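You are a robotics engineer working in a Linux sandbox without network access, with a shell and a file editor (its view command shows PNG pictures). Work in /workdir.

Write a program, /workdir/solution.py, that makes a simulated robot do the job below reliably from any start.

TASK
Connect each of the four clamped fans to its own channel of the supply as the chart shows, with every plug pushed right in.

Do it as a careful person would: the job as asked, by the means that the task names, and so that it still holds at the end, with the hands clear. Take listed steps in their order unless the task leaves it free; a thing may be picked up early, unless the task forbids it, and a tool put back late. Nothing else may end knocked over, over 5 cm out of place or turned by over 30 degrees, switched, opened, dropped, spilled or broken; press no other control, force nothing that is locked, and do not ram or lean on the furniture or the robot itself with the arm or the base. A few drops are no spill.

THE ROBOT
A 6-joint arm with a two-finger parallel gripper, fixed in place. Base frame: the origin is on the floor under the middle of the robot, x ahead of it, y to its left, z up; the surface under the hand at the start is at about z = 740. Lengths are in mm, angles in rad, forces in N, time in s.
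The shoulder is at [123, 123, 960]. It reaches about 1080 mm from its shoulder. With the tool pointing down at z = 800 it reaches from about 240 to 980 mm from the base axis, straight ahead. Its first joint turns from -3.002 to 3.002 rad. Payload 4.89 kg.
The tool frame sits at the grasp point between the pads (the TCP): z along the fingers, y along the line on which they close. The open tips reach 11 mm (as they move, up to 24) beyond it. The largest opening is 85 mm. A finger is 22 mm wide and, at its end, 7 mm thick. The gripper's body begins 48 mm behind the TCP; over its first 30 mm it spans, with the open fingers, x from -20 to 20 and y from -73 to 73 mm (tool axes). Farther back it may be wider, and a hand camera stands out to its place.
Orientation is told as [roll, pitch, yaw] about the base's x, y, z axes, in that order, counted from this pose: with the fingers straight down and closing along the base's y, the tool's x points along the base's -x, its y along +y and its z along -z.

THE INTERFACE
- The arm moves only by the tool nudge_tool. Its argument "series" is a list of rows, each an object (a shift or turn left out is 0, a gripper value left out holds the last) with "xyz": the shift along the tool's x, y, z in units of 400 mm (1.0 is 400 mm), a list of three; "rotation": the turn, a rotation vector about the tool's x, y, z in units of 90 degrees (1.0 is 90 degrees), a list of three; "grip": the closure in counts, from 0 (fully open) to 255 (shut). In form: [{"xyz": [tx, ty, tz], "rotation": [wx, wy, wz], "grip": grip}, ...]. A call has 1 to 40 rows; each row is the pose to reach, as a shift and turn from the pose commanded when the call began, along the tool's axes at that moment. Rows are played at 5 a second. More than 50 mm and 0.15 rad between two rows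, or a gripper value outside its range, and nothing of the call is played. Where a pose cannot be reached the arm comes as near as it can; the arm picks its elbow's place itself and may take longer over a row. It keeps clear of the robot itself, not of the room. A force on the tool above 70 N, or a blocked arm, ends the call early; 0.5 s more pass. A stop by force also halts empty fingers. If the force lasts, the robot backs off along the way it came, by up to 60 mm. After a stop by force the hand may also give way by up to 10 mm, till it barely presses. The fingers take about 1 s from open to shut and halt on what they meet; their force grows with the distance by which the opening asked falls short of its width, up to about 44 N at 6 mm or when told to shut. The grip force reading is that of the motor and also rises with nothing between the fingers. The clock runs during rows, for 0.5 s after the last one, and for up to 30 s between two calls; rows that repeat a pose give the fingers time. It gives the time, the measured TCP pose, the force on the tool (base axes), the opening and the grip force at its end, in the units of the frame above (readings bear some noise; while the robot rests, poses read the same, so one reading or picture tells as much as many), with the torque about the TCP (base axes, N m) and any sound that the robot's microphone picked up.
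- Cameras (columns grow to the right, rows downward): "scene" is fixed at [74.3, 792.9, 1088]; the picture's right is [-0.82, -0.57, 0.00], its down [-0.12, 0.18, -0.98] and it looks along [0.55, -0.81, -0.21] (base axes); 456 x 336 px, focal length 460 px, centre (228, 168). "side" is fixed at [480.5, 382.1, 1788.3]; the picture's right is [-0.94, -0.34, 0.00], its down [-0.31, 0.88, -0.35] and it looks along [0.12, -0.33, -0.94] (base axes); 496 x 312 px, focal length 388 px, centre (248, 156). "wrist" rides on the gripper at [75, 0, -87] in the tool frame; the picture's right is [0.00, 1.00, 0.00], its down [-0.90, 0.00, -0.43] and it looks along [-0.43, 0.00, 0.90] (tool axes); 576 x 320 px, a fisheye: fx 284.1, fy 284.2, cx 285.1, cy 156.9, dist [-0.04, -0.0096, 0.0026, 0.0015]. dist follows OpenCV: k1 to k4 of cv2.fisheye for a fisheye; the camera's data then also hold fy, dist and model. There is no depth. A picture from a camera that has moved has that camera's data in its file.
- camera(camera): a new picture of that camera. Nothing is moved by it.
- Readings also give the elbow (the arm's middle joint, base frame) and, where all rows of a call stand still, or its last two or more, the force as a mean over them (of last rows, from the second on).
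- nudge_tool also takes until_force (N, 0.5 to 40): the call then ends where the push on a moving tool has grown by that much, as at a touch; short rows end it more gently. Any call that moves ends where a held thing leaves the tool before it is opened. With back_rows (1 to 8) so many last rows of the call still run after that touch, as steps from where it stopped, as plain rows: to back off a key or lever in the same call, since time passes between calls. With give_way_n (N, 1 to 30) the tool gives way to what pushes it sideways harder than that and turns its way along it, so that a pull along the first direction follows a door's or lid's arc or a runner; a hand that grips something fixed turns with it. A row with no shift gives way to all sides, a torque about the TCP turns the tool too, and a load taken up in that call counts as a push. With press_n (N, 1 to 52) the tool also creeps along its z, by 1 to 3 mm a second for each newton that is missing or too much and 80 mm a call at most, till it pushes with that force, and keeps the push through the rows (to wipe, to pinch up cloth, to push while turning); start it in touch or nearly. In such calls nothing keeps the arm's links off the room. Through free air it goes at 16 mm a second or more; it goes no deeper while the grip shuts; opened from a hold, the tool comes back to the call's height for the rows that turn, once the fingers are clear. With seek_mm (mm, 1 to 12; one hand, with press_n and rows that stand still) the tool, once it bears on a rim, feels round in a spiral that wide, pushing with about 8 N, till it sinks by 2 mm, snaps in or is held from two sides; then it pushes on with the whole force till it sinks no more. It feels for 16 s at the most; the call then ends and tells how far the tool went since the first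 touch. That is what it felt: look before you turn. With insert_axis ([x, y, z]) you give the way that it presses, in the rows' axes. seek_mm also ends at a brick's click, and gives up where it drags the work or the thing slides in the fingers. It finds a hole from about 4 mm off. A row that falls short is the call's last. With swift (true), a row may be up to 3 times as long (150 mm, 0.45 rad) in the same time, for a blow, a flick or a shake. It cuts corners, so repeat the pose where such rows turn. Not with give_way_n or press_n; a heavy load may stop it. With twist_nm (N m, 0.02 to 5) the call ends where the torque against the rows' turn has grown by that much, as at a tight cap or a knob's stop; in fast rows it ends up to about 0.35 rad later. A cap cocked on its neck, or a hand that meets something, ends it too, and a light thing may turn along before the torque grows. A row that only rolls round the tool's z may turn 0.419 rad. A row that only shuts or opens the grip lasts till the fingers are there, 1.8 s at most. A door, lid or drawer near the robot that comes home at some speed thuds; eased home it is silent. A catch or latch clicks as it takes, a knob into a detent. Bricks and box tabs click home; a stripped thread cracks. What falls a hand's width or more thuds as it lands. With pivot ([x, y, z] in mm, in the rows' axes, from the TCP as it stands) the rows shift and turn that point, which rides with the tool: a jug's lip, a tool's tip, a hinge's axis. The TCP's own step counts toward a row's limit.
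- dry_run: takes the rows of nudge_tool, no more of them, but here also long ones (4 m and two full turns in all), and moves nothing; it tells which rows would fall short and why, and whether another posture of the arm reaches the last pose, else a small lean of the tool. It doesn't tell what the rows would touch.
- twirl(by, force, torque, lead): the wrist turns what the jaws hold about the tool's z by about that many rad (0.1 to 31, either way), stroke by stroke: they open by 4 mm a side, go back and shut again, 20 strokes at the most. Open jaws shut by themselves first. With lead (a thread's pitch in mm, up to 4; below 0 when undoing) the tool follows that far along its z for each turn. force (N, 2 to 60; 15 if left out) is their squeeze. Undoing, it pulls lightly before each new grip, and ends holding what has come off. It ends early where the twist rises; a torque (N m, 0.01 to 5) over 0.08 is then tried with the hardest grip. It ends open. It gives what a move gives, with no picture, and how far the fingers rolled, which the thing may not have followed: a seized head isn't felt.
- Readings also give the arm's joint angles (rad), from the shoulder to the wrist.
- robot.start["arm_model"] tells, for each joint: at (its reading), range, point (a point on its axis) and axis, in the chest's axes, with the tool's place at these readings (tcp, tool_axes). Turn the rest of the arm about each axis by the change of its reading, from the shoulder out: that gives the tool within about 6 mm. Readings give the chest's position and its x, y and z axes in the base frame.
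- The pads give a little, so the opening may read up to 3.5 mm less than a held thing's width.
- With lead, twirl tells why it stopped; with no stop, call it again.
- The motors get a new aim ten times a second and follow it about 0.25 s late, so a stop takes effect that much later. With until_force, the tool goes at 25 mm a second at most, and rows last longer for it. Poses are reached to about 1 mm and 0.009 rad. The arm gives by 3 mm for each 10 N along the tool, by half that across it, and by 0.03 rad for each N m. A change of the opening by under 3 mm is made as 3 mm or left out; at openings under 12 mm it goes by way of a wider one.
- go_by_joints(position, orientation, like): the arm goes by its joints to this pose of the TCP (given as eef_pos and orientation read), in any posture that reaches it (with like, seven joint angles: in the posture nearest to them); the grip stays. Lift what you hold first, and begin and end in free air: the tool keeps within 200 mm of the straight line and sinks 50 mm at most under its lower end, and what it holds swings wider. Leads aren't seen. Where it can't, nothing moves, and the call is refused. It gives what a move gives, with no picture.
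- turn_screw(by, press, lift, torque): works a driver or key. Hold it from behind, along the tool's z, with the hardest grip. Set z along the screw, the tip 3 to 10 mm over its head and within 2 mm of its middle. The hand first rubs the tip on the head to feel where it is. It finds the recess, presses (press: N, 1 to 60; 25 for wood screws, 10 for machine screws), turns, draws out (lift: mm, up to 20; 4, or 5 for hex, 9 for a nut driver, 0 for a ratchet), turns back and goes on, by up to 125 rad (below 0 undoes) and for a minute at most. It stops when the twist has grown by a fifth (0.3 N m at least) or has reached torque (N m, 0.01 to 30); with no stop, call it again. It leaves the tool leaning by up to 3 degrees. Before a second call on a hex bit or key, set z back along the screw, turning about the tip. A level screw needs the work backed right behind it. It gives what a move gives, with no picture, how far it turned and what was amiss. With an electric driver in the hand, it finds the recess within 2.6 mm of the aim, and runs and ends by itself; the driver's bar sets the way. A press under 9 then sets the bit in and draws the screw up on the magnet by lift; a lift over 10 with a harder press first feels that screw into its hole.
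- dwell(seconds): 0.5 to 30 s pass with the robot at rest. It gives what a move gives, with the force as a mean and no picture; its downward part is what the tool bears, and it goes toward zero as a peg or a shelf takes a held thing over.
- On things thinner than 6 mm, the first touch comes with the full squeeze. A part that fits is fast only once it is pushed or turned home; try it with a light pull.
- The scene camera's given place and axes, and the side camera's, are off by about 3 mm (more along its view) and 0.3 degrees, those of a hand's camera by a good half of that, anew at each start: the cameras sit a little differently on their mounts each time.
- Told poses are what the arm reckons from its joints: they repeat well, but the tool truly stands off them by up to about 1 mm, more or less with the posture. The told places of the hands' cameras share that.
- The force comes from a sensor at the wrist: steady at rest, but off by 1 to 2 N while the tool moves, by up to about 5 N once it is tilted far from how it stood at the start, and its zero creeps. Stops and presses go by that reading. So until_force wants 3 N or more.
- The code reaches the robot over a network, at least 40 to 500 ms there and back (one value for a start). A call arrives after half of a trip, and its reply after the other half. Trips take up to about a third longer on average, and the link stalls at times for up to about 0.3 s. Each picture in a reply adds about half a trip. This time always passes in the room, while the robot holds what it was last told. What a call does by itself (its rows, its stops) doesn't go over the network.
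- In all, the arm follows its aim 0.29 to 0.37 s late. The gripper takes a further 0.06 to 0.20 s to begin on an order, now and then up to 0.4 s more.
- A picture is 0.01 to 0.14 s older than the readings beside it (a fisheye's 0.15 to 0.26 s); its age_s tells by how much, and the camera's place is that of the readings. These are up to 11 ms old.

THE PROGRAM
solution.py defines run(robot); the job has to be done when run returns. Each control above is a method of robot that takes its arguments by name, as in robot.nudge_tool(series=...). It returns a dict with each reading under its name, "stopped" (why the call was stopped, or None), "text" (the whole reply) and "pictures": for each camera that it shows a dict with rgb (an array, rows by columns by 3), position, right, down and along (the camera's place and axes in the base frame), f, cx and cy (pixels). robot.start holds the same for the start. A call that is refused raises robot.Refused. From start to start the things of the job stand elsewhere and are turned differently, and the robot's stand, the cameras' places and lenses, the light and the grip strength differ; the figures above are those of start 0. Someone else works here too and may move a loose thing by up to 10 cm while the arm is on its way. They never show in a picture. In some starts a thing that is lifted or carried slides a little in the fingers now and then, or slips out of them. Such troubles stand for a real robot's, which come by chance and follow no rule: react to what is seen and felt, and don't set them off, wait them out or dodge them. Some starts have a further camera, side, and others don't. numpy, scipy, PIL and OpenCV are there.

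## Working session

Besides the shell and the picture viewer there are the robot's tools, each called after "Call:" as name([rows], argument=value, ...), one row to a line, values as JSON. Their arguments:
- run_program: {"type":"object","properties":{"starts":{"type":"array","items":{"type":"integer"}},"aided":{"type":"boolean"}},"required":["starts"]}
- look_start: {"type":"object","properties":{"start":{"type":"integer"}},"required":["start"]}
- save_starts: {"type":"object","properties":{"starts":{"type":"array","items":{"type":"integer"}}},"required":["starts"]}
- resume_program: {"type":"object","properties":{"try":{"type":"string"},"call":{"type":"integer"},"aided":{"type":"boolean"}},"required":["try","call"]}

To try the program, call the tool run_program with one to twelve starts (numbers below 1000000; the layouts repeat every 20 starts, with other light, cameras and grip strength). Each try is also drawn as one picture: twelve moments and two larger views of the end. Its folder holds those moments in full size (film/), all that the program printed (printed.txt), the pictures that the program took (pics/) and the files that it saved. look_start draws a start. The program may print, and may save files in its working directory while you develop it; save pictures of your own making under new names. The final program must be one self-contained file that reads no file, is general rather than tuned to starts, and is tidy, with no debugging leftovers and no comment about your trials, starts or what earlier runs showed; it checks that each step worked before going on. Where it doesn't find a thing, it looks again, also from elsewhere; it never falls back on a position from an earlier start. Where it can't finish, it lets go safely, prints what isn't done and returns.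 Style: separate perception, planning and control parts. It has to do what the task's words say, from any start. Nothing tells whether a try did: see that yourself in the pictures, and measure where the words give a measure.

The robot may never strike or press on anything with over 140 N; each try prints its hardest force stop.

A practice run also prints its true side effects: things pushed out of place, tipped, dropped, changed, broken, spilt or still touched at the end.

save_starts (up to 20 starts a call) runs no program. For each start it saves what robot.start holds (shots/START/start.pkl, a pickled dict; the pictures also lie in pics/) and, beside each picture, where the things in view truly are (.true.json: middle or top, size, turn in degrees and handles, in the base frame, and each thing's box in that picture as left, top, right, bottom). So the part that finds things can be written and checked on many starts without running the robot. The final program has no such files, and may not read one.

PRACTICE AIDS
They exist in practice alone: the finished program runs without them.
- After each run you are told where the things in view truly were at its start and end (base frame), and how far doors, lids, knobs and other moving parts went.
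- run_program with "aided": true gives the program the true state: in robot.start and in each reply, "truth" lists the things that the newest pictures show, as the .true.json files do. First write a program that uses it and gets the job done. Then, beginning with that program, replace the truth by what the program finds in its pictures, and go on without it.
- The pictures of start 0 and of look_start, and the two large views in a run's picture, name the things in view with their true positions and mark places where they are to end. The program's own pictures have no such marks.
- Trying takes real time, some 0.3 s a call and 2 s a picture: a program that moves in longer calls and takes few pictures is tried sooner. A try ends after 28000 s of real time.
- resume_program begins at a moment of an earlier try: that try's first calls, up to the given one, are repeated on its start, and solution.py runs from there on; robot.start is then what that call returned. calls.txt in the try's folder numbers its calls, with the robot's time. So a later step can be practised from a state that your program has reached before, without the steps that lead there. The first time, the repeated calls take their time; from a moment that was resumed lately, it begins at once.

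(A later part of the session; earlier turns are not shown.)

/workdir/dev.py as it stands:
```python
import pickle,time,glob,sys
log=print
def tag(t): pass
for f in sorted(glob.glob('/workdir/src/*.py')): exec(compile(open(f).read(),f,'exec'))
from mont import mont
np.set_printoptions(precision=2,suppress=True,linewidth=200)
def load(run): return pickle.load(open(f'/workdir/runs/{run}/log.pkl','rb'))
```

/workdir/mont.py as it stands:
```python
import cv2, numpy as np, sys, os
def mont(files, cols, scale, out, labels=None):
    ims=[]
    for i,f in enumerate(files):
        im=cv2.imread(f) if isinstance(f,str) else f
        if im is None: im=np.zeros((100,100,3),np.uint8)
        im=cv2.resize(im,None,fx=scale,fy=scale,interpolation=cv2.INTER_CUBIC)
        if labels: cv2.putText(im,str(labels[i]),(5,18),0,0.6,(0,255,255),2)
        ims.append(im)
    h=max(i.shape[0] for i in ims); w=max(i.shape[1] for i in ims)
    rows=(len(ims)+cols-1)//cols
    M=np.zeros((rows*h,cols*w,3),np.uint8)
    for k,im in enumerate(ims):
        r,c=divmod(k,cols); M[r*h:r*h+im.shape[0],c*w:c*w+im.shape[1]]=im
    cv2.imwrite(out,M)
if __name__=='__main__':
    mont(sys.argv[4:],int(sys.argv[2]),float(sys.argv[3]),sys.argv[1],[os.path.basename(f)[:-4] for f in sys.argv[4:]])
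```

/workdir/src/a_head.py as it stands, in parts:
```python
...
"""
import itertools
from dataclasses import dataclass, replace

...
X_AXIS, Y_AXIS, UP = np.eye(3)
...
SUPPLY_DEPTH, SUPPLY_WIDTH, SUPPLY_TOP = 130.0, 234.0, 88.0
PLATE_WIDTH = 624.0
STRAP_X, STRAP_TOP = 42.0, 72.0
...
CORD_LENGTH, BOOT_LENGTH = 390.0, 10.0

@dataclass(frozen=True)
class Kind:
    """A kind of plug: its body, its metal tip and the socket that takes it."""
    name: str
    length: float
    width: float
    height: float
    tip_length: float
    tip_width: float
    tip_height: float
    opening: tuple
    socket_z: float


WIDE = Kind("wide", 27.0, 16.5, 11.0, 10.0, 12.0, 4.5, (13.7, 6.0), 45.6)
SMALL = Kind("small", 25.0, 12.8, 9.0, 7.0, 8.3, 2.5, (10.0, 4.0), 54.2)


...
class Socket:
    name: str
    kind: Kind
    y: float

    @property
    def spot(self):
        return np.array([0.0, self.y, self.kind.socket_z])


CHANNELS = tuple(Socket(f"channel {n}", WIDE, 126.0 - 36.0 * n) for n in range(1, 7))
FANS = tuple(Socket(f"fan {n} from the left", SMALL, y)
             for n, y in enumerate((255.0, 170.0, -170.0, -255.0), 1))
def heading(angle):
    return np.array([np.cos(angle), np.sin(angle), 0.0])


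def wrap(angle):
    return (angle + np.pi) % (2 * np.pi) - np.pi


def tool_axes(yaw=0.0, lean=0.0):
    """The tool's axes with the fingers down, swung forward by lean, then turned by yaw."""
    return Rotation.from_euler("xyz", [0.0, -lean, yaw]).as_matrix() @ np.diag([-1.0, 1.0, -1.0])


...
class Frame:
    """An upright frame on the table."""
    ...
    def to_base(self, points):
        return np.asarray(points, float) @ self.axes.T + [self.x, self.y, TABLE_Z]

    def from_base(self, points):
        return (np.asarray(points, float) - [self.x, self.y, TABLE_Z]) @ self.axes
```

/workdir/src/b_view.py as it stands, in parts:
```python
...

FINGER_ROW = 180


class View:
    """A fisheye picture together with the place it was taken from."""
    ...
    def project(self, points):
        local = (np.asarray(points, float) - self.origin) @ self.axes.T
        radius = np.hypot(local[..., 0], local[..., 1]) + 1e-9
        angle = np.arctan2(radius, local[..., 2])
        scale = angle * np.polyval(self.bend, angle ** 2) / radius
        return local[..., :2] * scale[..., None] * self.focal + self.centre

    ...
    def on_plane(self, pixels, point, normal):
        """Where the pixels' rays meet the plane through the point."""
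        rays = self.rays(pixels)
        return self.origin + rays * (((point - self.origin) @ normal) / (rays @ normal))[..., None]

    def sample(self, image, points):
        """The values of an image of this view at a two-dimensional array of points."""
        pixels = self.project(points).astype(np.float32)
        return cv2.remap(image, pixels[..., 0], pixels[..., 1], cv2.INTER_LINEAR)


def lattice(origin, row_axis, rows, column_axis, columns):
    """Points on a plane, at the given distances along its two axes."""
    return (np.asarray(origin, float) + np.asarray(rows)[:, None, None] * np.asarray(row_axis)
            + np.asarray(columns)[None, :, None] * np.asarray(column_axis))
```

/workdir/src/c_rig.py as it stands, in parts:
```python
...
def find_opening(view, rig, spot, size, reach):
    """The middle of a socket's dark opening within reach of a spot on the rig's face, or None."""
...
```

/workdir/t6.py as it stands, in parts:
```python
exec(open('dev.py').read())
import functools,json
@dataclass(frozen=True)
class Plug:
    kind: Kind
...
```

```bash
cd /workdir && python - <<'E'
import re
p='src/a_head.py'; s=open(p).read()
s=s.replace("import itertools\n","import functools\nimport itertools\n")
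s=s.replace('''CHANNELS = tuple(''','''@dataclass(frozen=True)
class Plug:
    """A loose plug: the middle of its body and the way its tip points, in the rig's frame."""
    kind: Kind
    x: float
    y: float
    yaw: float

    def point(self, ahead=0.0, left=0.0, up=0.0):
        return (np.array([self.x, self.y, up]) + ahead * heading(self.yaw)
                + left * heading(self.yaw + np.pi / 2))

    def distance(self, other):
        return float(np.hypot(self.x - other.x, self.y - other.y))


CHANNELS = tuple(''')
s=s.replace("PLATE_WIDTH = 624.0","PLATE_FRONT, PLATE_WIDTH = -10.0, 624.0")
open(p,'w').write(s)
p='src/b_view.py'; s=open(p).read()
s=s.replace('''def lattice(''','''    @functools.cached_property
    def layers(self):
        """For each pixel of a view of the table, from 0 to 1: SOLID, LIGHT, DARK and SEEN."""
        red, green = self.rgb[..., 0], self.rgb[..., 1]
        tint = (green - red) / (green + red + 10)
        middle = np.s_[50:FINGER_ROW, 150:-150]
        table = tint[middle] >= np.percentile(tint[middle], 30)
        gain = red / np.median(red[middle][table])
        solid = np.clip(2.0 * (0.8 - tint / np.median(tint[middle][table])), 0, 1)
        light = np.clip((gain - 1.4) / 1.4, 0, 1)
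        dark = solid * np.clip((2.0 - gain) / 0.6, 0, 1)
        rows, columns = np.indices(red.shape)
        seen = (rows < FINGER_ROW) & (np.hypot(columns - self.centre[0], rows - self.centre[1]) < 270)
        return np.dstack([solid, light, dark, seen]).astype(np.float32)


def lattice(''').replace("INTER_LINEAR)\n\n\n    @","INTER_LINEAR)\n\n    @")
s=s.replace("FINGER_ROW = 180\n","FINGER_ROW = 180\nSOLID, LIGHT, DARK, SEEN = range(4)\n")
open(p,'w').write(s)
E
cat > src/d_plugs.py <<'E'


# --------------------------------------------------------------------------------------
# Perception: the plugs and cords on the table
# --------------------------------------------------------------------------------------

class Scene:
    """The table in front of the rig, as one or more views show it."""

    def __init__(self, views, rig):
        self.views, self.rig = views, rig

    def blend(self, points):
        """The layers at points of the rig's frame; views that are nearer count for more."""
        points = self.rig.to_base(points)
        total, weights = 0.0, 0.0
        for view in self.views:
            layers = view.sample(view.layers, points)
            weight = layers[..., SEEN:] * (300 / np.linalg.norm(points - view.origin, axis=-1, keepdims=True)) ** 4
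            total, weights = total + weight * layers, weights + weight
        return (total / (weights + 1e-6)).astype(np.float32)

    def filled(self, points, layer=SOLID):
        """How surely something is at each point: no view may show bare table behind it."""
        points = self.rig.to_base(points)
        sights = [view.sample(view.layers, points) for view in self.views]
        return np.min([np.maximum(sight[..., layer], 1 - sight[..., SEEN]) for sight in sights], axis=0)


@functools.cache
def plug_pattern(kind, yaw, step):
    """Weights for the layers round a plug, by layer; rows run along the rig's x."""
    span = np.arange(-round(36 / step), round(36 / step) + 1) * step
    points = lattice(np.zeros(3), X_AXIS, span, Y_AXIS, span)
    ahead, aside = points @ heading(yaw), abs(points @ heading(yaw + np.pi / 2))

    def patch(back, front, inner, outer):
        inside = (np.clip(np.minimum(ahead - back, front - ahead) / step + 0.5, 0, 1)
                  * np.clip(np.minimum(aside - inner, outer - aside) / step + 0.5, 0, 1))
        return inside / inside.sum()

    end, side, tip = kind.length / 2, kind.width / 2, kind.length / 2 + kind.tip_length
    pattern = np.zeros((3,) + ahead.shape, np.float32)
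    pattern[DARK if kind is WIDE else LIGHT] = patch(-end, end, -9, side) - 0.6 * patch(-end, end, side, side + 5)
    pattern[SOLID] = (0.2 * patch(end, tip, -9, kind.tip_width / 2) - 0.2 * patch(tip, tip + 5, -9, side)
                      - 0.2 * patch(-end - 8, -end, 4, side + 1))
    pattern[LIGHT] += 0.3 * patch(-end - 20, -end, -9, 2) - 0.2 * patch(tip, tip + 12, -9, 3)
    return pattern


def find_plugs(scene, kind, xs, ys, yaws):
    """The places on a grid where a plug of this kind seems to lie, best first, with their scores."""
    step = float(xs[1] - xs[0])
    layers = scene.blend(lattice([0, 0, 0.6 * kind.height], X_AXIS, xs, Y_AXIS, ys))
    best, best_yaw = np.full(layers.shape[:2], -1.0), np.zeros(layers.shape[:2])
    for yaw in yaws:
        score = sum(cv2.filter2D(layers[..., layer], -1, weights, borderType=cv2.BORDER_CONSTANT)
                    for layer, weights in enumerate(plug_pattern(kind, float(yaw), step)))
        best_yaw[score > best] = wrap(yaw)
        best = np.maximum(best, score)
    best[np.ix_(xs > PLATE_FRONT, abs(ys) < PLATE_WIDTH / 2 + 12)] = -1
    found = []
    for row, column in sorted(np.argwhere((best > 0.3) & (best == ndimage.maximum_filter(best, 5))).tolist(),
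                              key=lambda cell: -best[tuple(cell)]):
        plug = Plug(kind, float(xs[row]), float(ys[column]), float(best_yaw[row, column]))
        if all(plug.distance(other) > 13 for other, _ in found):
            found.append((plug, float(best[row, column])))
    return found


def find_all_plugs(scene, kind):
    return find_plugs(scene, kind, np.arange(-330, 40, 1.5), np.arange(-500, 500, 1.5),
                      np.radians(np.arange(-180, 180, 6)))


def find_plug_again(scene, plug):
    """A plug's exact place from a close view, or None if it no longer lies where it did."""
    span = np.arange(-46, 46, 0.5)
    yaws = np.radians(round(np.degrees(plug.yaw)) + np.arange(-20, 21, 2))
    for found, score in find_plugs(scene, plug.kind, plug.x + span, plug.y + span, yaws):
        if found.distance(plug) < 9:
            log("close look", found, score)
            return found
    return None
E
cat > t7.py <<'E'
exec(open('dev.py').read())
rigs=pickle.load(open('rigs.pkl','rb'))
def true_plugs(tr,rig,s):
    out=[]
    x,y=np.round(np.array(rigs[s][:2])/10)*10
    for t in tr:
        if 'plug' in t['name']:
            k=WIDE if 'wide' in t['name'] else SMALL; a=np.radians(t['yaw']+90)
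            c=np.array(t['centre'])-[x,y,740]+heading(a)*(1.5 if k is SMALL else 0)
            if c[2]<20: out.append(Plug(k,c[0],c[1],a))
    return out
def cases():
    for s in range(10,20): yield s,f'008_start{s}',[7,8,9,10]
    for s in range(6):
        for i in (7,25,43,52,61,70,79): yield s,f'007_start{s}',[i,i+1]
if __name__=='__main__':
  for s,run,idx in cases():
    L=load(run); rig=Frame(*rigs[s][:3]); sc=Scene([View(L[i]['pic'],rigs[s][3]) for i in idx],rig)
    T=true_plugs(max((L[i]['truth'] for i in idx),key=len),rig,s); line=f'{run} {idx[0]} '
    t0=time.time()
    for k in (WIDE,SMALL):
        F=find_all_plugs(sc,k); tk=[t for t in T if t.kind is k]
        good=[];used=set()
        for t in tk:
            m=[(i,f) for i,f in enumerate(F) if f[0].distance(t)<8]
            if m: i,(f,scv)=m[0]; used.add(i); good.append((scv,f.distance(t),abs(np.degrees(wrap(f.yaw-t.yaw)))))
            else: line+=f' MISS({t.x:.0f},{t.y:.0f})'
        fp=[f for i,f in enumerate(F) if i not in used][:1]
        g=np.array(good).reshape(-1,3)
        line+=f' | {k.name} '+(f'min {g[:,0].min():.2f} d {g[:,1].max():.1f} a {g[:,2].max():.0f}' if len(g) else '')+''.join(f' fp {v:.2f} ({f.x:.0f},{f.y:.0f})' for f,v in fp)
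    print(line,round(time.time()-t0,1))
E
python t7.py
```

```text
008_start10 7  | wide min 1.15 d 1.4 a 2 fp 0.50 (-60,174) | small min 1.15 d 1.3 a 2 fp 0.63 (-100,58) 4.9
008_start11 7  | wide min 1.10 d 1.6 a 2 fp 0.38 (-50,272) | small min 1.10 d 1.3 a 4 fp 0.72 (-324,320) 4.8
008_start12 7  | wide min 1.14 d 1.0 a 3 fp 0.39 (-160,-167) | small min 1.17 d 1.5 a 3 fp 0.79 (-322,313) 5.3
008_start13 7  | wide min 1.10 d 2.2 a 2 fp 0.51 (-68,-10) | small min 1.16 d 1.2 a 3 fp 0.72 (-322,318) 5.2
008_start14 7  | wide min 1.14 d 2.1 a 3 fp 0.40 (-104,241) | small min 1.18 d 1.6 a 3 fp 0.77 (-324,314) 4.2
008_start15 7  | wide min 1.12 d 1.1 a 2 fp 0.39 (-48,115) | small min 1.15 d 1.4 a 4 fp 0.83 (-324,316) 4.2
008_start16 7  | wide min 1.10 d 1.6 a 2 fp 0.42 (-264,102) | small min 1.11 d 1.0 a 4 fp 0.72 (-324,314) 4.3
008_start17 7  | wide min 1.06 d 1.1 a 3 fp 0.41 (-146,169) | small min 1.06 d 1.5 a 3 fp 0.73 (-324,302) 4.4
008_start18 7  | wide min 1.12 d 1.6 a 3 fp 0.44 (-231,226) | small min 1.09 d 1.5 a 2 fp 0.74 (-180,232) 4.2
008_start19 7  | wide min 1.10 d 1.5 a 2 fp 0.39 (-44,100) | small min 1.12 d 1.8 a 2 fp 0.54 (-96,216) 4.1
007_start0 7  MISS(-54,245) MISS(-57,32) | wide min 0.92 d 3.4 a 0 fp 0.43 (-92,319) MISS(-70,327) MISS(-47,116) MISS(-63,-94) | small min 1.14 d 2.6 a 0 fp 1.00 (-86,324) 3.9
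007_start0 25  MISS(-54,245) | wide min 1.02 d 2.1 a 0 fp 0.43 (-93,319) MISS(-70,327) MISS(-63,-94) | small min 1.14 d 1.7 a 0 fp 0.97 (-86,324) 4.0
007_start0 43  MISS(-54,245) | wide min 1.18 d 0.5 a 0 fp 0.43 (-90,319) MISS(-70,327) | small min 1.12 d 2.6 a 0 fp 1.01 (-84,324) 4.2
007_start0 52  | wide min 1.18 d 1.6 a 0 fp 0.41 (-178,132) MISS(-68,323) | small min 1.14 d 2.6 a 0 fp 0.93 (-81,310) 4.0
007_start0 61  | wide min 1.18 d 0.5 a 0 fp 0.41 (-174,133) | small min 1.15 d 1.7 a 0 fp 0.80 (-324,304) 4.1
007_start0 70  MISS(-34,-56) | wide  fp 0.45 (-177,-60) | small min 1.17 d 1.0 a 0 fp 0.78 (-324,306) 4.1
007_start0 79  MISS(-34,-57) | wide  fp 0.43 (-176,134) | small  fp 0.79 (-324,302) 4.1
007_start1 7  MISS(-66,233) | wide min 0.93 d 2.9 a 2 fp 0.44 (-82,236) MISS(-39,312) MISS(-61,-103) | small min 1.13 d 2.4 a 2 fp 0.78 (-90,240) 4.3
007_start1 25  MISS(-66,233) | wide min 1.00 d 1.8 a 1 fp 0.52 (-82,236) MISS(-39,312) MISS(-61,-103) | small min 1.15 d 1.9 a 1 fp 0.78 (-88,241) 4.0
007_start1 43  MISS(-66,233) | wide min 1.16 d 1.1 a 1 fp 0.45 (-86,238) MISS(-39,312) | small min 1.13 d 1.1 a 1 fp 0.81 (-92,240) 4.0
007_start1 52  | wide min 1.18 d 1.1 a 1 fp 0.43 (-174,139) MISS(-37,304) | small min 1.12 d 0.6 a 1 fp 0.74 (-174,142) 4.0
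007_start1 61  | wide min 1.17 d 1.1 a 1 fp 0.44 (-174,138) MISS(-36,304) | small min 1.14 d 1.9 a 1 fp 0.71 (-174,140) 4.1
007_start1 70  | wide  fp 0.45 (-174,139) MISS(-36,304) | small min 1.18 d 1.1 a 1 fp 0.74 (-174,140) 4.1
007_start1 79  | wide  fp 0.43 (-168,-89) MISS(-36,304) | small  fp 0.74 (-324,304) 4.1
007_start2 7  MISS(-45,78) MISS(-69,-228) | wide min 0.75 d 4.5 a 2 fp 0.40 (-102,-311) MISS(-70,158) MISS(-76,-113) MISS(-63,-311) | small min 1.13 d 2.5 a 3 fp 0.75 (-324,296) 4.5
007_start2 25  MISS(-45,78) MISS(-69,-228) | wide min 0.90 d 4.5 a 1 fp 0.43 (-100,-227) MISS(-70,157) MISS(-17,169) MISS(-76,-113) MISS(-63,-311) | small  fp 0.79 (-99,-116) 4.0
007_start2 43  MISS(-45,78) MISS(-69,-228) | wide  fp 0.39 (-108,-227) MISS(-70,157) MISS(-17,169) MISS(-63,-311) | small  fp 0.79 (-324,296) 4.0
007_start2 52  MISS(-46,25) MISS(-22,15) MISS(-69,-228) | wide  fp 0.42 (-104,-227) MISS(-70,157) MISS(-18,170) MISS(-63,-311) | small  fp 0.76 (-324,300) 5.2
007_start2 61  MISS(-47,24) MISS(-23,16) MISS(-69,-228) | wide  fp 0.40 (-178,85) MISS(-16,169) MISS(-63,-311) | small  fp 0.75 (-326,298) 4.7
007_start2 70  MISS(-47,24) MISS(-23,16) | wide  fp 0.42 (-176,-90) MISS(-16,169) MISS(-61,-308) | small  fp 0.80 (-324,298) 4.2
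007_start2 79  MISS(-47,24) MISS(-23,16) | wide  fp 0.41 (-174,-92) MISS(-16,169) | small  fp 0.79 (-324,298) 4.3
007_start3 7  | wide min 1.15 d 2.1 a 2 fp 0.42 (-282,142) | small min 1.10 d 4.0 a 2 fp 0.72 (-321,186) 4.0
007_start3 25  | wide min 0.99 d 2.1 a 2 fp 0.40 (-100,-122) | small min 1.05 d 4.0 a 2 fp 0.75 (-322,186) 4.0
007_start3 43  | wide min 0.99 d 2.1 a 1 fp 0.39 (-142,258) | small min 1.06 d 1.4 a 0 fp 0.70 (-322,186) 4.7
007_start3 52  | wide min 1.17 d 1.4 a 0 fp 0.38 (-138,252) | small min 1.07 d 1.1 a 3 fp 0.72 (-148,34) 4.2
007_start3 61  | wide min 1.17 d 1.4 a 0 fp 0.36 (-102,-270) | small min 1.07 d 0.8 a 0 fp 0.66 (-159,-210) 4.2
007_start3 70  | wide  fp 0.40 (-186,-78) | small min 1.17 d 1.0 a 4 fp 0.66 (-184,-77) 4.2
007_start3 79  | wide  fp 0.42 (-168,-89) | small  fp 0.65 (-106,49) 4.1
007_start4 7  MISS(-82,-73) MISS(-79,-33) MISS(-53,-231) | wide min 1.15 d 0.5 a 1 fp 0.64 (-93,-71) MISS(-50,4) MISS(-78,-117) | small min 1.05 d 6.1 a 2 fp 0.89 (-99,-118) 4.0
007_start4 25  MISS(-79,-33) MISS(-53,-231) | wide min 1.04 d 0.5 a 0 fp 0.54 (-98,-34) MISS(-78,-117) | small min 1.04 d 6.1 a 2 fp 0.89 (-98,-118) 3.9
007_start4 43  MISS(-53,-231) | wide min 1.05 d 0.5 a 0 fp 0.42 (-104,-210) MISS(-83,-310) | small min 1.09 d 1.1 a 1 fp 1.00 (-94,-305) 4.0
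007_start4 52  MISS(-27,20) MISS(-53,-231) | wide  fp 0.46 (-165,-12) | small min 1.04 d 1.4 a 2 fp 0.77 (-324,298) 4.8
007_start4 61  MISS(-27,19) MISS(-53,-231) | wide  fp 0.44 (-150,70) | small min 1.01 d 2.9 a 2 fp 0.79 (-324,298) 4.0
007_start4 70  MISS(-27,19) | wide  fp 0.49 (-150,70) | small min 1.06 d 0.7 a 0 fp 0.79 (-324,298) 3.9
007_start4 79  MISS(-27,19) | wide  fp 0.47 (-150,70) | small  fp 0.78 (-324,300) 3.8
007_start5 7  MISS(-60,210) | wide min 0.67 d 4.6 a 3 fp 0.47 (-94,286) MISS(-86,-111) | small min 1.19 d 1.7 a 3 fp 1.05 (-99,-108) 4.3
007_start5 25  MISS(-60,210) | wide min 0.85 d 6.1 a 3 fp 0.42 (-98,-112) MISS(-17,170) | small min 1.15 d 7.6 a 3 fp 0.87 (-164,164) 3.8
007_start5 43  MISS(-60,210) | wide min 1.11 d 1.1 a 2 fp 0.43 (-94,286) MISS(-17,170) | small min 1.17 d 1.7 a 3 fp 0.87 (-190,156) 3.7
007_start5 52  | wide min 1.12 d 0.5 a 2 fp 0.41 (-183,-46) MISS(-17,170) | small min 1.18 d 1.6 a 3 fp 0.83 (-206,136) 3.7
007_start5 61  | wide min 1.13 d 0.5 a 1 fp 0.44 (-162,94) MISS(-17,170) | small min 1.21 d 1.1 a 3 fp 0.79 (-324,306) 3.7
007_start5 70  | wide  fp 0.42 (-172,142) MISS(-17,170) | small min 1.22 d 1.1 a 2 fp 0.79 (-324,307) 3.8
007_start5 79  | wide  fp 0.44 (-172,142) MISS(-17,170) MISS(-15,-254) | small  fp 0.82 (-324,304) 3.8
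```

```bash
cd /workdir && cat >> src/d_plugs.py <<'E'


def trace_costs(cord_map, start, ends):
    """How badly a smooth cord of the right length fits the picture from one plug to each other."""
    step, turns = 3.0, np.linspace(-0.24, 0.24, 9)
    tails = np.array([end.tail[:2] for end in ends])
    yaws = np.array([end.yaw for end in ends])
    places, ways, costs = start.tail[None, :2], np.array([start.yaw + np.pi]), np.zeros(1)
    best = np.full(len(ends), 60.0)
    for length in np.arange(step, 1.15 * CORD_LENGTH, step):
        ways = (ways[:, None] + turns).ravel()
        places = np.repeat(places, len(turns), axis=0) + step * np.column_stack([np.cos(ways), np.sin(ways)])
        costs = (costs[:, None] + 10 * turns ** 2).ravel() + 1 - cord_map(places)
        order = np.argsort(costs)
        cells = np.round(np.column_stack([places, 10 * ways])[order]) @ [1e6, 1e3, 1]
        keep = order[np.sort(np.unique(cells, return_index=True)[1])[:2500]]
        places, ways, costs = places[keep], ways[keep], costs[keep]
        misfit = (np.sum((places[:, None] - tails) ** 2, axis=2) / 9 + (wrap(ways[:, None] - yaws) / 0.4) ** 2
                  + ((length - CORD_LENGTH) / 10) ** 2)
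        best = np.minimum(best, (costs[:, None] + misfit).min(axis=0))
    return best


def pair_plugs(scene, wides, smalls):
    """The leads, as (wide plug, small plug), found by following the cords; None if that fails.

    Where cords run together and leave two readings, the one with more alike leads is taken.
    """
    corner = np.array([-450.0, -550.0])
    light = scene.blend(lattice([*corner, 2.0], X_AXIS, np.arange(500.0), Y_AXIS, np.arange(1100.0)))[..., LIGHT]
    ridge = cv2.GaussianBlur(light, (0, 0), 1)
    ridge = ridge / np.maximum(ndimage.maximum_filter(ridge, 5), 0.4)

    def cord_map(places):
        return ndimage.map_coordinates(ridge, (places - corner).T, order=1)

    costs = np.array([trace_costs(cord_map, wide, smalls) for wide in wides])

    def total(order):
        spans = [wide.distance(smalls[index]) for wide, index in zip(wides, order)]
        return costs[range(len(wides)), order].sum() + min(np.std(spans) / 3, 8)

    order = min(itertools.permutations(range(len(smalls))), key=total)
    log("pairs", order, costs[range(len(wides)), order], np.sort([total(o) for o in itertools.permutations(range(4))])[:2], costs.ravel().round())
    if costs[range(len(wides)), order].max() > 45:
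        return None
    return tuple((wide, smalls[index]) for wide, index in zip(wides, order))
E
python - <<'E'
p='/workdir/src/a_head.py'; s=open(p).read()
s=s.replace('''    def distance(self, other):''','''    @property
    def tail(self):
        """Where the cord leaves the plug."""
        return self.point(-self.kind.length / 2 - BOOT_LENGTH, up=self.kind.height / 2)

    def distance(self, other):''')
open(p,'w').write(s)
E
cat > t8.py <<'E'
exec(open('t7.py').read().split("if __name__")[0])
for s in range(20):
    run,idx=(f'008_start{s}',[7,8,9,10]) if s>=10 else (f'006_start{s}',[5,6])
    L=load(run); rig=Frame(*rigs[s][:3]); 
    if s<10: FINGER_ROW=192
    else: FINGER_ROW=180
    sc=Scene([View(L[i]['pic'],rigs[s][3]) for i in idx],rig)
    T=true_plugs(max((L[i]['truth'] for i in idx),key=len),rig,s); t0=time.time()
    print(s,end=' '); pair_plugs(sc,T[0::2],T[1::2]); 
print(time.time()-t0)
E
python t8.py
```

```text
0 pairs (0, 1, 2, 3) [ 8.96  8.9  11.02 10.36] [ 39.37 145.85] [ 9. 60. 60. 60. 60.  9. 60. 60. 60. 60. 11. 60. 60. 60. 60. 10.]
1 pairs (0, 1, 2, 3) [ 9.54  9.13  9.98 10.37] [ 39.17 146.67] [10. 60. 60. 60. 60.  9. 60. 60. 60. 60. 10. 60. 60. 60. 60. 10.]
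2 pairs (0, 1, 2, 3) [10.87 10.19 11.21 10.  ] [ 42.44 144.83] [11. 56. 60. 60. 60. 10. 60. 60. 60. 60. 11. 60. 60. 60. 60. 10.]
3 pairs (0, 1, 2, 3) [ 9.73  9.16  8.62 10.21] [37.88 59.87] [10. 15. 60. 60. 18.  9. 60. 60. 60. 60.  9. 60. 60. 60. 60. 10.]
4 pairs (0, 1, 2, 3) [ 9.28 10.02 10.13 10.22] [39.68 47.02] [ 9. 60. 60. 60. 60. 10. 12. 60. 60. 10. 10. 60. 60. 60. 60. 10.]
5 pairs (0, 1, 2, 3) [ 9.25  8.71  9.73 11.04] [38.88 97.96] [ 9. 60. 60. 60. 60.  9. 60. 60. 60. 60. 10. 45. 60. 60. 27. 11.]
6 pairs (0, 1, 2, 3) [9.3  9.35 8.67 9.56] [37.05 92.51] [ 9. 31. 60. 60. 35.  9. 60. 60. 60. 60.  9. 60. 60. 60. 60. 10.]
7 pairs (0, 1, 2, 3) [9.43 9.49 9.8  9.79] [38.62 64.96] [ 9. 60. 60. 60. 60.  9. 12. 60. 60. 25. 10. 60. 60. 60. 60. 10.]
8 pairs (0, 1, 2, 3) [ 8.7  10.78 10.5  10.42] [40.6  72.61] [ 9. 60. 60. 60. 60. 11. 29. 60. 60. 17. 11. 60. 60. 60. 60. 10.]
9 pairs (0, 1, 2, 3) [ 8.46  8.99 10.18  8.84] [ 36.71 145.3 ] [ 8. 60. 60. 60. 60.  9. 60. 60. 60. 60. 10. 60. 60. 60. 60.  9.]
10 pairs (0, 1, 2, 3) [ 9.21  9.56 10.23  9.92] [39.06 75.43] [ 9. 60. 60. 60. 60. 10. 17. 60. 60. 31. 10. 60. 60. 60. 60. 10.]
11 pairs (0, 1, 2, 3) [10.18  8.32  9.27  9.38] [ 37.31 145.59] [10. 60. 60. 60. 60.  8. 60. 60. 60. 60.  9. 60. 60. 60. 60.  9.]
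12 pairs (0, 1, 2, 3) [11.06 10.66 11.97  9.71] [43.62 54.92] [11. 60. 60. 60. 60. 11. 14. 60. 60. 12. 12. 60. 60. 60. 60. 10.]
13 pairs (0, 1, 2, 3) [7.86 7.96 9.29 9.97] [ 35.2  125.85] [ 8. 60. 60. 60. 60.  8. 60. 60. 60. 60.  9. 51. 60. 60. 51. 10.]
14 pairs (0, 1, 2, 3) [8.84 8.22 9.93 8.77] [ 35.82 144.99] [ 9. 60. 60. 60. 60.  8. 60. 60. 60. 60. 10. 60. 60. 60. 60.  9.]
15 pairs (0, 1, 2, 3) [ 8.3   9.57  9.94 11.07] [39.98 48.76] [ 8. 60. 60. 60. 60. 10. 60. 60. 60. 60. 10. 12. 60. 60. 11. 11.]
16 pairs (0, 1, 2, 3) [10.57  9.2   9.44  9.97] [ 39.36 146.64] [11. 60. 60. 60. 60.  9. 60. 60. 60. 60.  9. 60. 60. 60. 60. 10.]
17 pairs (0, 1, 2, 3) [ 9.6   9.82  9.78 10.16] [ 39.49 147.38] [10. 60. 60. 60. 60. 10. 60. 60. 60. 60. 10. 60. 60. 60. 60. 10.]
18 pairs (0, 1, 2, 3) [10.44 10.45 10.51 10.9 ] [42.66 57.97] [10. 39. 60. 60. 60. 10. 60. 60. 60. 60. 11. 15. 60. 60. 14. 11.]
19 pairs (0, 1, 2, 3) [10.7   9.8  10.89 10.29] [ 41.75 148.09] [11. 60. 60. 60. 60. 10. 60. 60. 60. 60. 11. 60. 60. 60. 60. 10.]
2.7414982318878174
```

```bash
cd /workdir && cat >> src/d_plugs.py <<'E'


def find_tip(view, guess, forward, kind):
    """The end of a held plug's tip against the table, on the level of a guess; None if not clear."""
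    step = 0.25
    along, across = np.arange(-16, 14, step), np.linspace(-0.3, 0.3, 7) * kind.tip_width
    strip = view.sample(view.layers, lattice(guess, forward, along, np.cross(UP, forward), across))
    solid = np.median(strip[..., SOLID], axis=1)
    run = int(2.5 / step)
    for index in range(run, len(along) - run):
        if solid[index] < 0.6 and solid[index:index + run].mean() < 0.35:
            return guess + along[index] * forward if solid[:index].mean() > 0.85 else None
    return None
E
cat > t9.py <<'E'
exec(open('t7.py').read().split("if __name__")[0])
ims=[];lab=[]
for s in range(6):
    L=load(f'007_start{s}'); print('==',s)
    for i,l in enumerate(L):
        if l['name']!='held' or l['gap']<5: continue
        k=WIDE if l['gap']>15 else SMALL
        line=f'{i} {k.name[0]} '
        for j in (0,2):
            m=L[i+j]; v=View(m['pic'],rigs[s][3]); R=Rotation.from_euler('xyz',m['o']).as_matrix()@tool_axes()
            t=min([t for t in m['truth'] if 'plug' in t['name']],key=lambda t:np.linalg.norm(t['centre']-m['p']-R[:,2]*20))
            d=R.T@(t['centre']-m['p']); half=t['size'][2]/2; a=np.radians(t['tilt']-90)
            true=np.array([-d[0]+half*np.cos(a), d[2]+half*np.sin(a)-k.tip_height/2])
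            f=-R[:,0]
            if j==0:
                g=m['p']+f*25; g[2]=740+k.height/2+k.tip_height/2
                p=find_tip(v,g,f,k)
                if p is None: line+=' held none'; q0=R.T@(g-m['p'])
                else: q0=R.T@(p-m['p'])
                line+=f' held x {-q0[0]:.1f} ({-q0[0]-true[0]:+.1f}) z {q0[2]:.1f} ({q0[2]-true[1]:+.1f})'
                # finger midline
                pts=lattice(m['p']+R@[11,0,0],R[:,2],np.arange(-5,15,1.),R[:,1],np.arange(-20,20.1,0.1))
                pr=v.sample(v.grey,pts).mean(0); g_=abs(np.gradient(ndimage.gaussian_filter1d(pr,3))); g_[140:261]=0
                cc=np.correlate(g_,g_[::-1],'full'); mid=(np.argmax(cc[370:431])-30)*0.05
                line+=f' mid {mid:+.2f}'
            else:
                g=m['p']+R@q0; p=find_tip(v,g,f,k)
                if p is None: line+=' | stage none'
                else:
                    p=v.on_plane(v.project(p),g,f); q=R.T@(p-m['p'])
                    line+=f' | stage dz {q[2]-q0[2]:+.1f} ({q[2]-true[1]:+.1f}) tilt {t["tilt"]}'
            if p is None or t['tilt']!=90: ims.append(np.clip(255*(m['pic']['rgb'][140:320,235:335,::-1]/255.)**0.6,0,255).astype(np.uint8)); lab.append(f'{s}/{i+j} {t["tilt"]}')
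        print(line)
mont(ims,8,2.3,'v/a.png',lab)
E
python t9.py
```

```text
== 0
11 w  held x 26.0 (+0.0) z 18.0 (+0.5) mid -0.05 | stage dz -0.3 (-0.5) tilt 90
20 s  held x 23.3 (-0.2) z 20.1 (+0.2) mid -0.30 | stage dz -0.3 (-0.6) tilt 90
29 w  held x 23.5 (-0.7) z 18.7 (-0.2) mid -0.10 | stage dz -0.5 (-1.9) tilt 92
38 s  held x 20.9 (+0.6) z 20.8 (+0.5) mid -0.05 | stage dz -0.0 (+0.9) tilt 90
47 w  held x 24.0 (+0.1) z 18.7 (+0.8) mid -0.35 | stage dz +0.5 (+1.0) tilt 90
56 s  held x 22.5 (+0.4) z 20.0 (+0.2) mid -0.40 | stage dz -0.3 (-0.5) tilt 90
65 w  held x 25.5 (-0.3) z 18.0 (+0.2) mid -0.05 | stage dz -0.3 (-1.8) tilt 92
74 s  held x 22.9 (+0.6) z 20.1 (+0.4) mid -0.20 | stage dz -0.0 (+0.1) tilt 90
== 1
11 w  held x 25.3 (-0.4) z 17.6 (+0.5) mid -0.15 | stage dz -0.0 (-0.5) tilt 90
20 s  held x 24.2 (+0.4) z 19.8 (+0.0) mid -0.45 | stage dz -0.0 (-0.4) tilt 90
29 w  held x 23.7 (-0.9) z 17.6 (+0.5) mid -0.70 | stage dz -0.8 (-1.0) tilt 90
38 s  held x 20.2 (-0.4) z 19.8 (+0.6) mid -0.50 | stage dz +0.6 (+0.2) tilt 90
47 w  held x 26.4 (-0.9) z 17.1 (+0.0) mid -0.40 | stage dz +0.5 (-0.5) tilt 90
65 w  held x 24.4 (-1.3) z 18.6 (+0.7) mid -0.55 | stage dz -0.8 (-0.7) tilt 90
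74 s  held x 22.2 (+0.8) z 19.9 (+0.6) mid -0.35 | stage dz +1.1 (+0.6) tilt 90
== 2
11 w  held x 25.2 (-0.7) z 20.3 (+0.5) mid -1.35 | stage dz -0.3 (-0.4) tilt 90
20 s  held x 24.1 (+0.1) z 21.9 (+0.1) mid +1.20 | stage dz -0.3 (-0.3) tilt 89
29 w  held x 24.2 (-0.6) z 18.3 (+0.9) mid -1.45 | stage dz -1.0 (-0.4) tilt 90
38 s  held x 21.2 (+0.7) z 20.5 (+0.9) mid -1.50 | stage dz +0.5 (+1.4) tilt 90
47 w  held x 25.0 (-0.5) z 24.0 (+0.5) mid -1.30 | stage none
56 s  held x 21.0 (+0.5) z 21.8 (+0.6) mid -1.20 | stage dz +0.6 (+0.7) tilt 90
65 w  held x 28.4 (-0.6) z 17.7 (+0.1) mid -1.50 | stage dz -0.0 (+0.2) tilt 90
74 s  held x 23.7 (+1.1) z 19.6 (+0.3) mid +1.50 | stage dz +1.3 (+1.1) tilt 90
== 3
11 w  held x 25.0 (-1.9) z 16.4 (+0.5) mid -0.60 | stage dz -0.0 (+0.0) tilt 90
20 s  held x 21.6 (-0.1) z 18.6 (+0.4) mid -0.75 | stage dz +0.3 (+0.9) tilt 90
29 w  held x 24.0 (-1.9) z 16.5 (+0.5) mid -0.80 | stage dz -0.3 (-0.2) tilt 90
38 s  held x 22.2 (-0.3) z 18.5 (+0.5) mid -0.30 | stage dz -0.0 (+0.5) tilt 90
47 w  held x 24.0 (-1.4) z 16.5 (+0.5) mid -0.75 | stage dz -0.8 (-0.5) tilt 90
56 s  held x 21.0 (-0.1) z 18.3 (+0.5) mid -0.45 | stage dz +0.3 (-0.2) tilt 90
65 w  held x 24.9 (-1.6) z 16.7 (+0.6) mid -0.45 | stage dz -0.0 (-0.8) tilt 92
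74 s  held x 23.7 (+0.2) z 18.5 (+0.5) mid -0.70 | stage dz +0.5 (-0.9) tilt 91
== 4
11 w  held x 24.4 (-1.8) z 17.3 (+0.6) mid -1.45 | stage dz -0.5 (+0.1) tilt 90
20 s  held x 22.7 (+0.2) z 19.4 (+0.2) mid -1.25 | stage dz +0.3 (+0.5) tilt 91
29 w  held x 22.9 (-2.1) z 17.2 (+0.6) mid -1.50 | stage dz -0.8 (-3.0) tilt 94
38 s  held x 21.4 (-0.0) z 19.5 (+0.6) mid +0.90 | stage dz +0.3 (+0.6) tilt 90
47 w  held x 27.1 (-0.4) z 17.5 (-0.9) mid -1.45 | stage dz +0.8 (+0.2) tilt 90
56 s  held x 20.8 (-0.4) z 19.6 (+0.7) mid -1.35 | stage dz -0.0 (+0.6) tilt 90
65 w  held x 23.8 (-0.8) z 17.5 (+0.7) mid -1.50 | stage dz +0.5 (+0.6) tilt 90
74 s  held x 21.3 (-0.0) z 19.7 (+0.8) mid -1.30 | stage dz +0.8 (+1.1) tilt 90
== 5
11 w  held x 26.5 (-0.0) z 18.2 (+0.5) mid -1.15 | stage dz -1.3 (-4.2) tilt 95
20 s  held x 24.4 (+0.3) z 19.1 (+0.0) mid -1.05 | stage dz -0.0 (-0.2) tilt 90
29 w  held x 24.8 (-0.3) z 18.6 (+0.7) mid -1.30 | stage dz -0.3 (-0.2) tilt 91
38 s  held x 23.4 (+0.3) z 20.1 (+0.1) mid -1.10 | stage dz -0.0 (-0.1) tilt 90
47 w  held x 26.7 (-0.7) z 17.4 (+0.2) mid -1.40 | stage dz +0.3 (-0.2) tilt 90
56 s  held x 22.3 (+0.7) z 20.0 (+0.5) mid +0.75 | stage dz +0.5 (-0.1) tilt 90
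65 w  held x 24.0 (-0.1) z 20.4 (+0.9) mid -1.05 | stage dz -0.5 (+0.4) tilt 89
74 s  held x 22.1 (+0.6) z 19.7 (+0.1) mid -0.90 | stage dz -0.0 (-1.2) tilt 91
```

View /workdir/v/a.png

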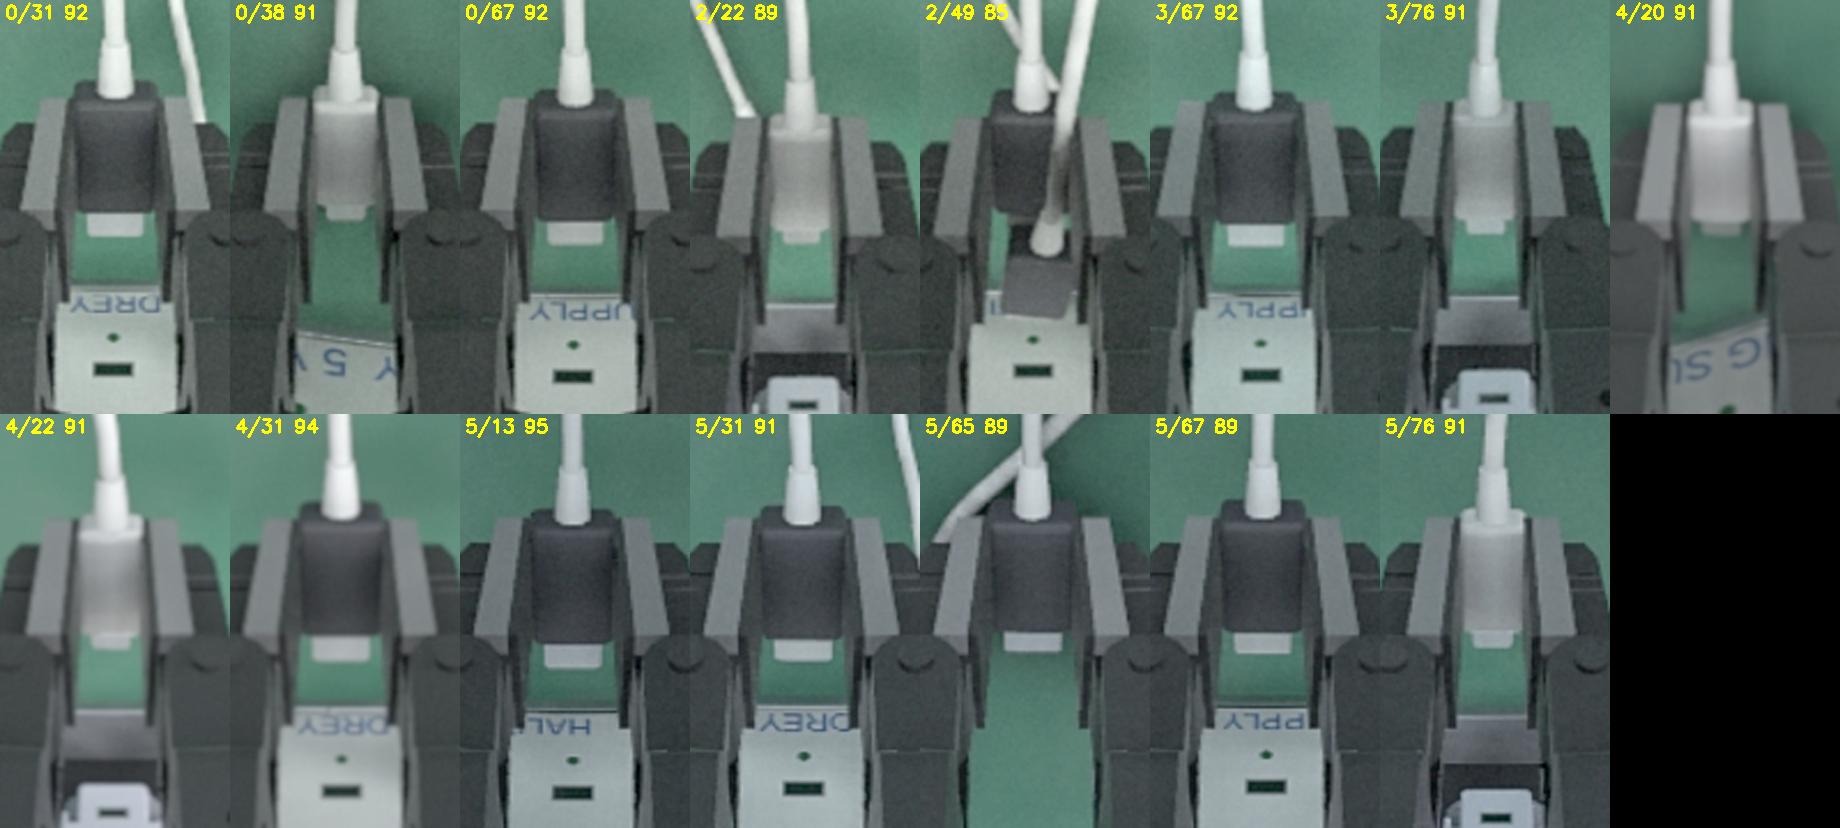

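```bash
cd /workdir && python - <<'E'
p='/workdir/src/d_plugs.py'; s=open(p).read()
s=s[:s.index('def find_tip')]+'''def find_tip(view, guess, forward, kind):
    """The end of a held plug's tip against the table, on the level of a guess; None if not clear.

    Sideways it is taken to be in the middle of the strip of table that shows between the fingers.
    """
    step, left = 0.25, np.cross(UP, forward)
    along, across = np.arange(-16, 16, step), np.arange(-15, 15.1, step)
    strip = view.sample(view.layers, lattice(guess, forward, along, left, across))[..., SOLID]
    solid = np.median(strip[:, abs(across) < 0.3 * kind.tip_width], axis=1)
    run = int(3 / step)
    ends = [i for i in range(run, len(along) - run) if solid[i] < 0.6 and solid[i:i + run].mean() < 0.35]
    if not ends or solid[:ends[0]].mean() < 0.85:
        return None
    table = across[np.median(strip[ends[0] + 4:ends[0] + run], axis=0) < 0.5]
    if len(table) == 0 or abs(table[0] + table[-1]) > 6 or table[-1] - table[0] < 0.85 * kind.width:
        return None
    return guess + along[ends[0]] * forward + (table[0] + table[-1]) / 2 * left
'''
open(p,'w').write(s)
E
cat > t9.py <<'E'
exec(open('t7.py').read().split("if __name__")[0])
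for s in range(6):
    L=load(f'007_start{s}'); print('==',s); rig=Frame(*rigs[s][:3])
    for i,l in enumerate(L):
        if l['name']!='held' or l['gap']<5: continue
        k=WIDE if l['gap']>15 else SMALL
        line=f'{i} {k.name[0]} '
        for j in (0,2):
            m=L[i+j]; v=View(m['pic'],rigs[s][3]); R=Rotation.from_euler('xyz',m['o']).as_matrix()@tool_axes()
            f=-R[:,0]
            if j==0:
                g=m['p']+f*25; g[2]=740+k.height/2+k.tip_height/2
                p=find_tip(v,g,f,k)
                if p is None: line+=' held none'; q0=R.T@(g-m['p'])
                else: q0=R.T@(p-m['p'])
                line+=f' held {q0}'; q=q0
            else:
                g=m['p']+R@q0; p=find_tip(v,g,f,k)
                if p is None: line+=' | stage none'
                else:
                    p=v.on_plane(v.project(p),g,f); q=R.T@(p-m['p'])
                    line+=f' | stage {q}'
        m=L[i+3]; v=View(m['pic'],rigs[s][3]); R=Rotation.from_euler('xyz',m['o']).as_matrix()@tool_axes()
        tip=rig.from_base(m['p']+R@q)-[0,0,k.tip_height/2]
        so=min([c for c in CHANNELS+FANS if c.kind is k],key=lambda c:abs(c.y-tip[1]))
        o=find_opening(v,rig,so.spot,k.opening,(5,6))
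        if o is not None:
            o=rig.from_base(o); x=rig.from_base(L[i+4]['p']+R@q)[0]
            line+=f' tip-open dy {tip[1]-o[1]:+.1f} dz {tip[2]-o[2]:+.1f} (nom {tip[2]-k.socket_z:+.1f}) depth {x:.1f}'
        print(line)
E
python t9.py
```

```text
== 0
11 w  held [-26.     2.12  17.95] | stage [-26.    -0.25  17.69] tip-open dy -0.0 dz -0.1 (nom -0.1) depth 8.5
20 s  held [-23.53  -0.48  20.1 ] | stage [-23.53  -0.61  20.1 ] tip-open dy -0.3 dz -1.0 (nom -1.4) depth 6.2
29 w  held [-23.53   2.09  18.74] | stage [-23.53   0.09  18.19] tip-open dy +1.2 dz +1.4 (nom +1.4) depth 8.6
38 s  held [-20.92   0.15  20.85] | stage [-20.92  -0.35  20.85] tip-open dy +0.2 dz -0.8 (nom -0.3) depth 7.3
47 w  held [-24.03   1.92  18.73] | stage [-24.03   0.04  19.28] tip-open dy +0.1 dz +0.2 (nom +0.6) depth 8.9
56 s  held [-22.49  -0.6   20.05] | stage [-22.49  -0.22  19.77] tip-open dy +0.0 dz +0.6 (nom +0.2) depth 5.9
65 w  held [-25.47   2.22  18.04] | stage [-25.47   1.84  17.78] tip-open dy +3.0 dz -1.7 (nom -1.3) depth 2.6
74 s  held [-22.85  -0.3   20.13] | stage [-22.85   0.08  20.13] tip-open dy +0.1 dz -1.2 (nom -1.1) depth 6.9
== 1
11 w  held [-25.25   2.34  17.65] | stage none tip-open dy +2.6 dz +0.0 (nom +0.2) depth 8.6
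20 s  held [-24.17  -0.57  19.83] | stage [-24.17  -0.82  19.82] tip-open dy -0.8 dz +0.7 (nom +0.9) depth 6.9
29 w  held [-23.71   1.59  17.59] | stage [-23.71  -0.78  16.8 ] tip-open dy -1.1 dz +0.5 (nom +0.5) depth 8.0
38 s  held [-20.15  -0.65  19.78] | stage [-20.15  -0.65  20.34] tip-open dy -0.5 dz -0.6 (nom -0.7) depth 6.7
47 w  held [-26.36  -0.43  17.12] | stage [-26.36  -0.43  17.64] tip-open dy -0.5 dz -1.6 (nom -1.6) depth 8.4
65 w  held [-24.37   1.42  18.61] | stage [-24.37  -1.08  17.83] tip-open dy -0.6 dz +0.4 (nom +0.3) depth 8.6
74 s  held [-22.15  -0.55  19.88] | stage [-22.15  -0.67  20.71] tip-open dy +0.0 dz -0.6 (nom -0.4) depth 7.0
== 2
11 w  held [-25.21  -1.92  20.3 ] | stage [-25.21  -2.03  19.78] tip-open dy -0.3 dz +2.3 (nom +0.3) depth 6.3
20 s  held [-24.14  -1.61  21.89] | stage [-24.14  -2.35  21.36] tip-open dy -0.3 dz +1.0 (nom -1.5) depth -2.2
29 w  held [-24.21   0.41  18.35] | stage [-24.21  -1.7   17.33] tip-open dy +0.6 dz +3.2 (nom +1.3) depth 6.1
38 s  held [-21.21  -2.87  20.5 ] | stage [-21.21  -2.13  21.04] tip-open dy -0.2 dz +1.6 (nom -0.6) depth 4.9
47 w  held none held [-25.05  -0.12  24.  ] | stage none
56 s  held none held [-24.96   0.07  21.8 ] | stage [-24.96  -2.41  26.76] tip-open dy -0.7 dz -3.0 (nom -5.3) depth 9.1
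65 w  held [-28.12  -0.02  17.72] | stage [-28.12  -2.01  17.48] tip-open dy -0.8 dz +2.8 (nom +0.6) depth 6.7
74 s  held [-23.7   -1.91  19.62] | stage [-23.7   -2.3   20.67] tip-open dy -0.4 dz +0.1 (nom -2.0) depth 6.0
== 3
11 w  held [-25.03  -2.08  16.39] | stage [-25.03  -3.46  16.38] tip-open dy -3.1 dz -0.9 (nom -0.1) depth 10.0
20 s  held [-21.57  -0.84  18.65] | stage [-21.57  -0.72  18.92] tip-open dy -0.1 dz -1.1 (nom -0.1) depth 8.5
29 w  held [-23.97  -0.42  16.5 ] | stage [-23.97  -1.04  16.23] tip-open dy +0.5 dz -0.6 (nom +0.4) depth 9.4
38 s  held [-22.25  -0.41  18.55] | stage [-22.25  -0.41  18.55] tip-open dy +1.3 dz -1.0 (nom -0.2) depth 8.2
47 w  held none held [-24.97  -0.08  16.5 ] | stage [-24.97   1.42  16.77] tip-open dy +1.8 dz -1.7 (nom -0.8) depth 10.2
56 s  held [-20.96  -1.87  18.3 ] | stage [-20.96  -0.63  18.58] tip-open dy +0.2 dz -1.4 (nom -0.3) depth 8.0
65 w  held [-24.95   1.12  16.72] | stage [-24.95   2.    16.73] tip-open dy +1.8 dz -0.1 (nom +1.0) depth 9.7
74 s  held [-23.71   0.75  18.5 ] | stage [-23.71   3.51  19.05] tip-open dy +3.6 dz -2.0 (nom -1.1) depth 8.5
== 4
11 w  held [-24.45  -0.87  17.32] | stage [-24.45  -1.74  16.81] tip-open dy -0.3 dz -0.1 (nom +0.3) depth 8.6
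20 s  held [-22.71  -1.45  19.39] | stage [-22.71  -2.08  19.66] tip-open dy -0.8 dz -0.2 (nom -0.2) depth 8.3
29 w  held [-22.91  -1.5   17.16] | stage [-22.91  -1.74  16.38] tip-open dy +0.5 dz +0.8 (nom +1.4) depth 8.5
38 s  held [-21.4   -1.93  19.46] | stage [-21.4   -1.68  19.73] tip-open dy -0.8 dz -1.1 (nom -1.0) depth 7.2
47 w  held none held [-25.31  -0.12  17.5 ] | stage [-25.31  -1.99  16.47] tip-open dy -0.3 dz -2.5 (nom -2.0) depth -1.3
56 s  held [-20.82  -1.57  19.58] | stage [-20.82  -1.94  19.58] tip-open dy -0.9 dz +0.4 (nom +0.7) depth 7.7
65 w  held [-23.84  -1.25  17.47] | stage [-23.84  -1.88  18.  ] tip-open dy -0.7 dz -1.6 (nom -1.2) depth 9.1
74 s  held [-21.26  -1.43  19.74] | stage [-21.26  -2.19  20.58] tip-open dy -0.5 dz -0.7 (nom -0.5) depth 7.9
== 5
11 w  held [-26.5    1.09  18.25] | stage [-26.5   -1.15  17.23] tip-open dy +0.7 dz -0.2 (nom +0.7) depth 9.2
20 s  held [-24.4   -1.37  19.12] | stage [-24.4    0.62  19.12] tip-open dy +1.8 dz -1.9 (nom -1.4) depth 0.5
29 w  held [-24.81   0.75  18.6 ] | stage [-24.81   1.    18.34] tip-open dy +3.1 dz +0.1 (nom +0.6) depth 9.3
38 s  held [-23.36  -1.81  20.1 ] | stage [-23.36  -1.56  20.1 ] tip-open dy +0.2 dz -1.1 (nom -0.6) depth 7.6
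47 w  held [-26.74  -1.68  17.39] | stage [-26.74  -1.31  17.65] tip-open dy +0.2 dz -1.4 (nom -0.4) depth 8.6
56 s  held [-22.29  -2.25  20.  ] | stage [-22.29  -1.63  20.55] tip-open dy -0.7 dz -1.2 (nom -0.7) depth 7.3
65 w  held [-24.04  -1.4   20.41] | stage [-24.04  -1.27  19.87] tip-open dy -0.6 dz -0.6 (nom +0.4) depth 8.7
74 s  held [-22.07  -1.65  19.76] | stage [-22.07  -1.28  19.76] tip-open dy -0.2 dz -4.0 (nom -3.2) depth 0.5
```

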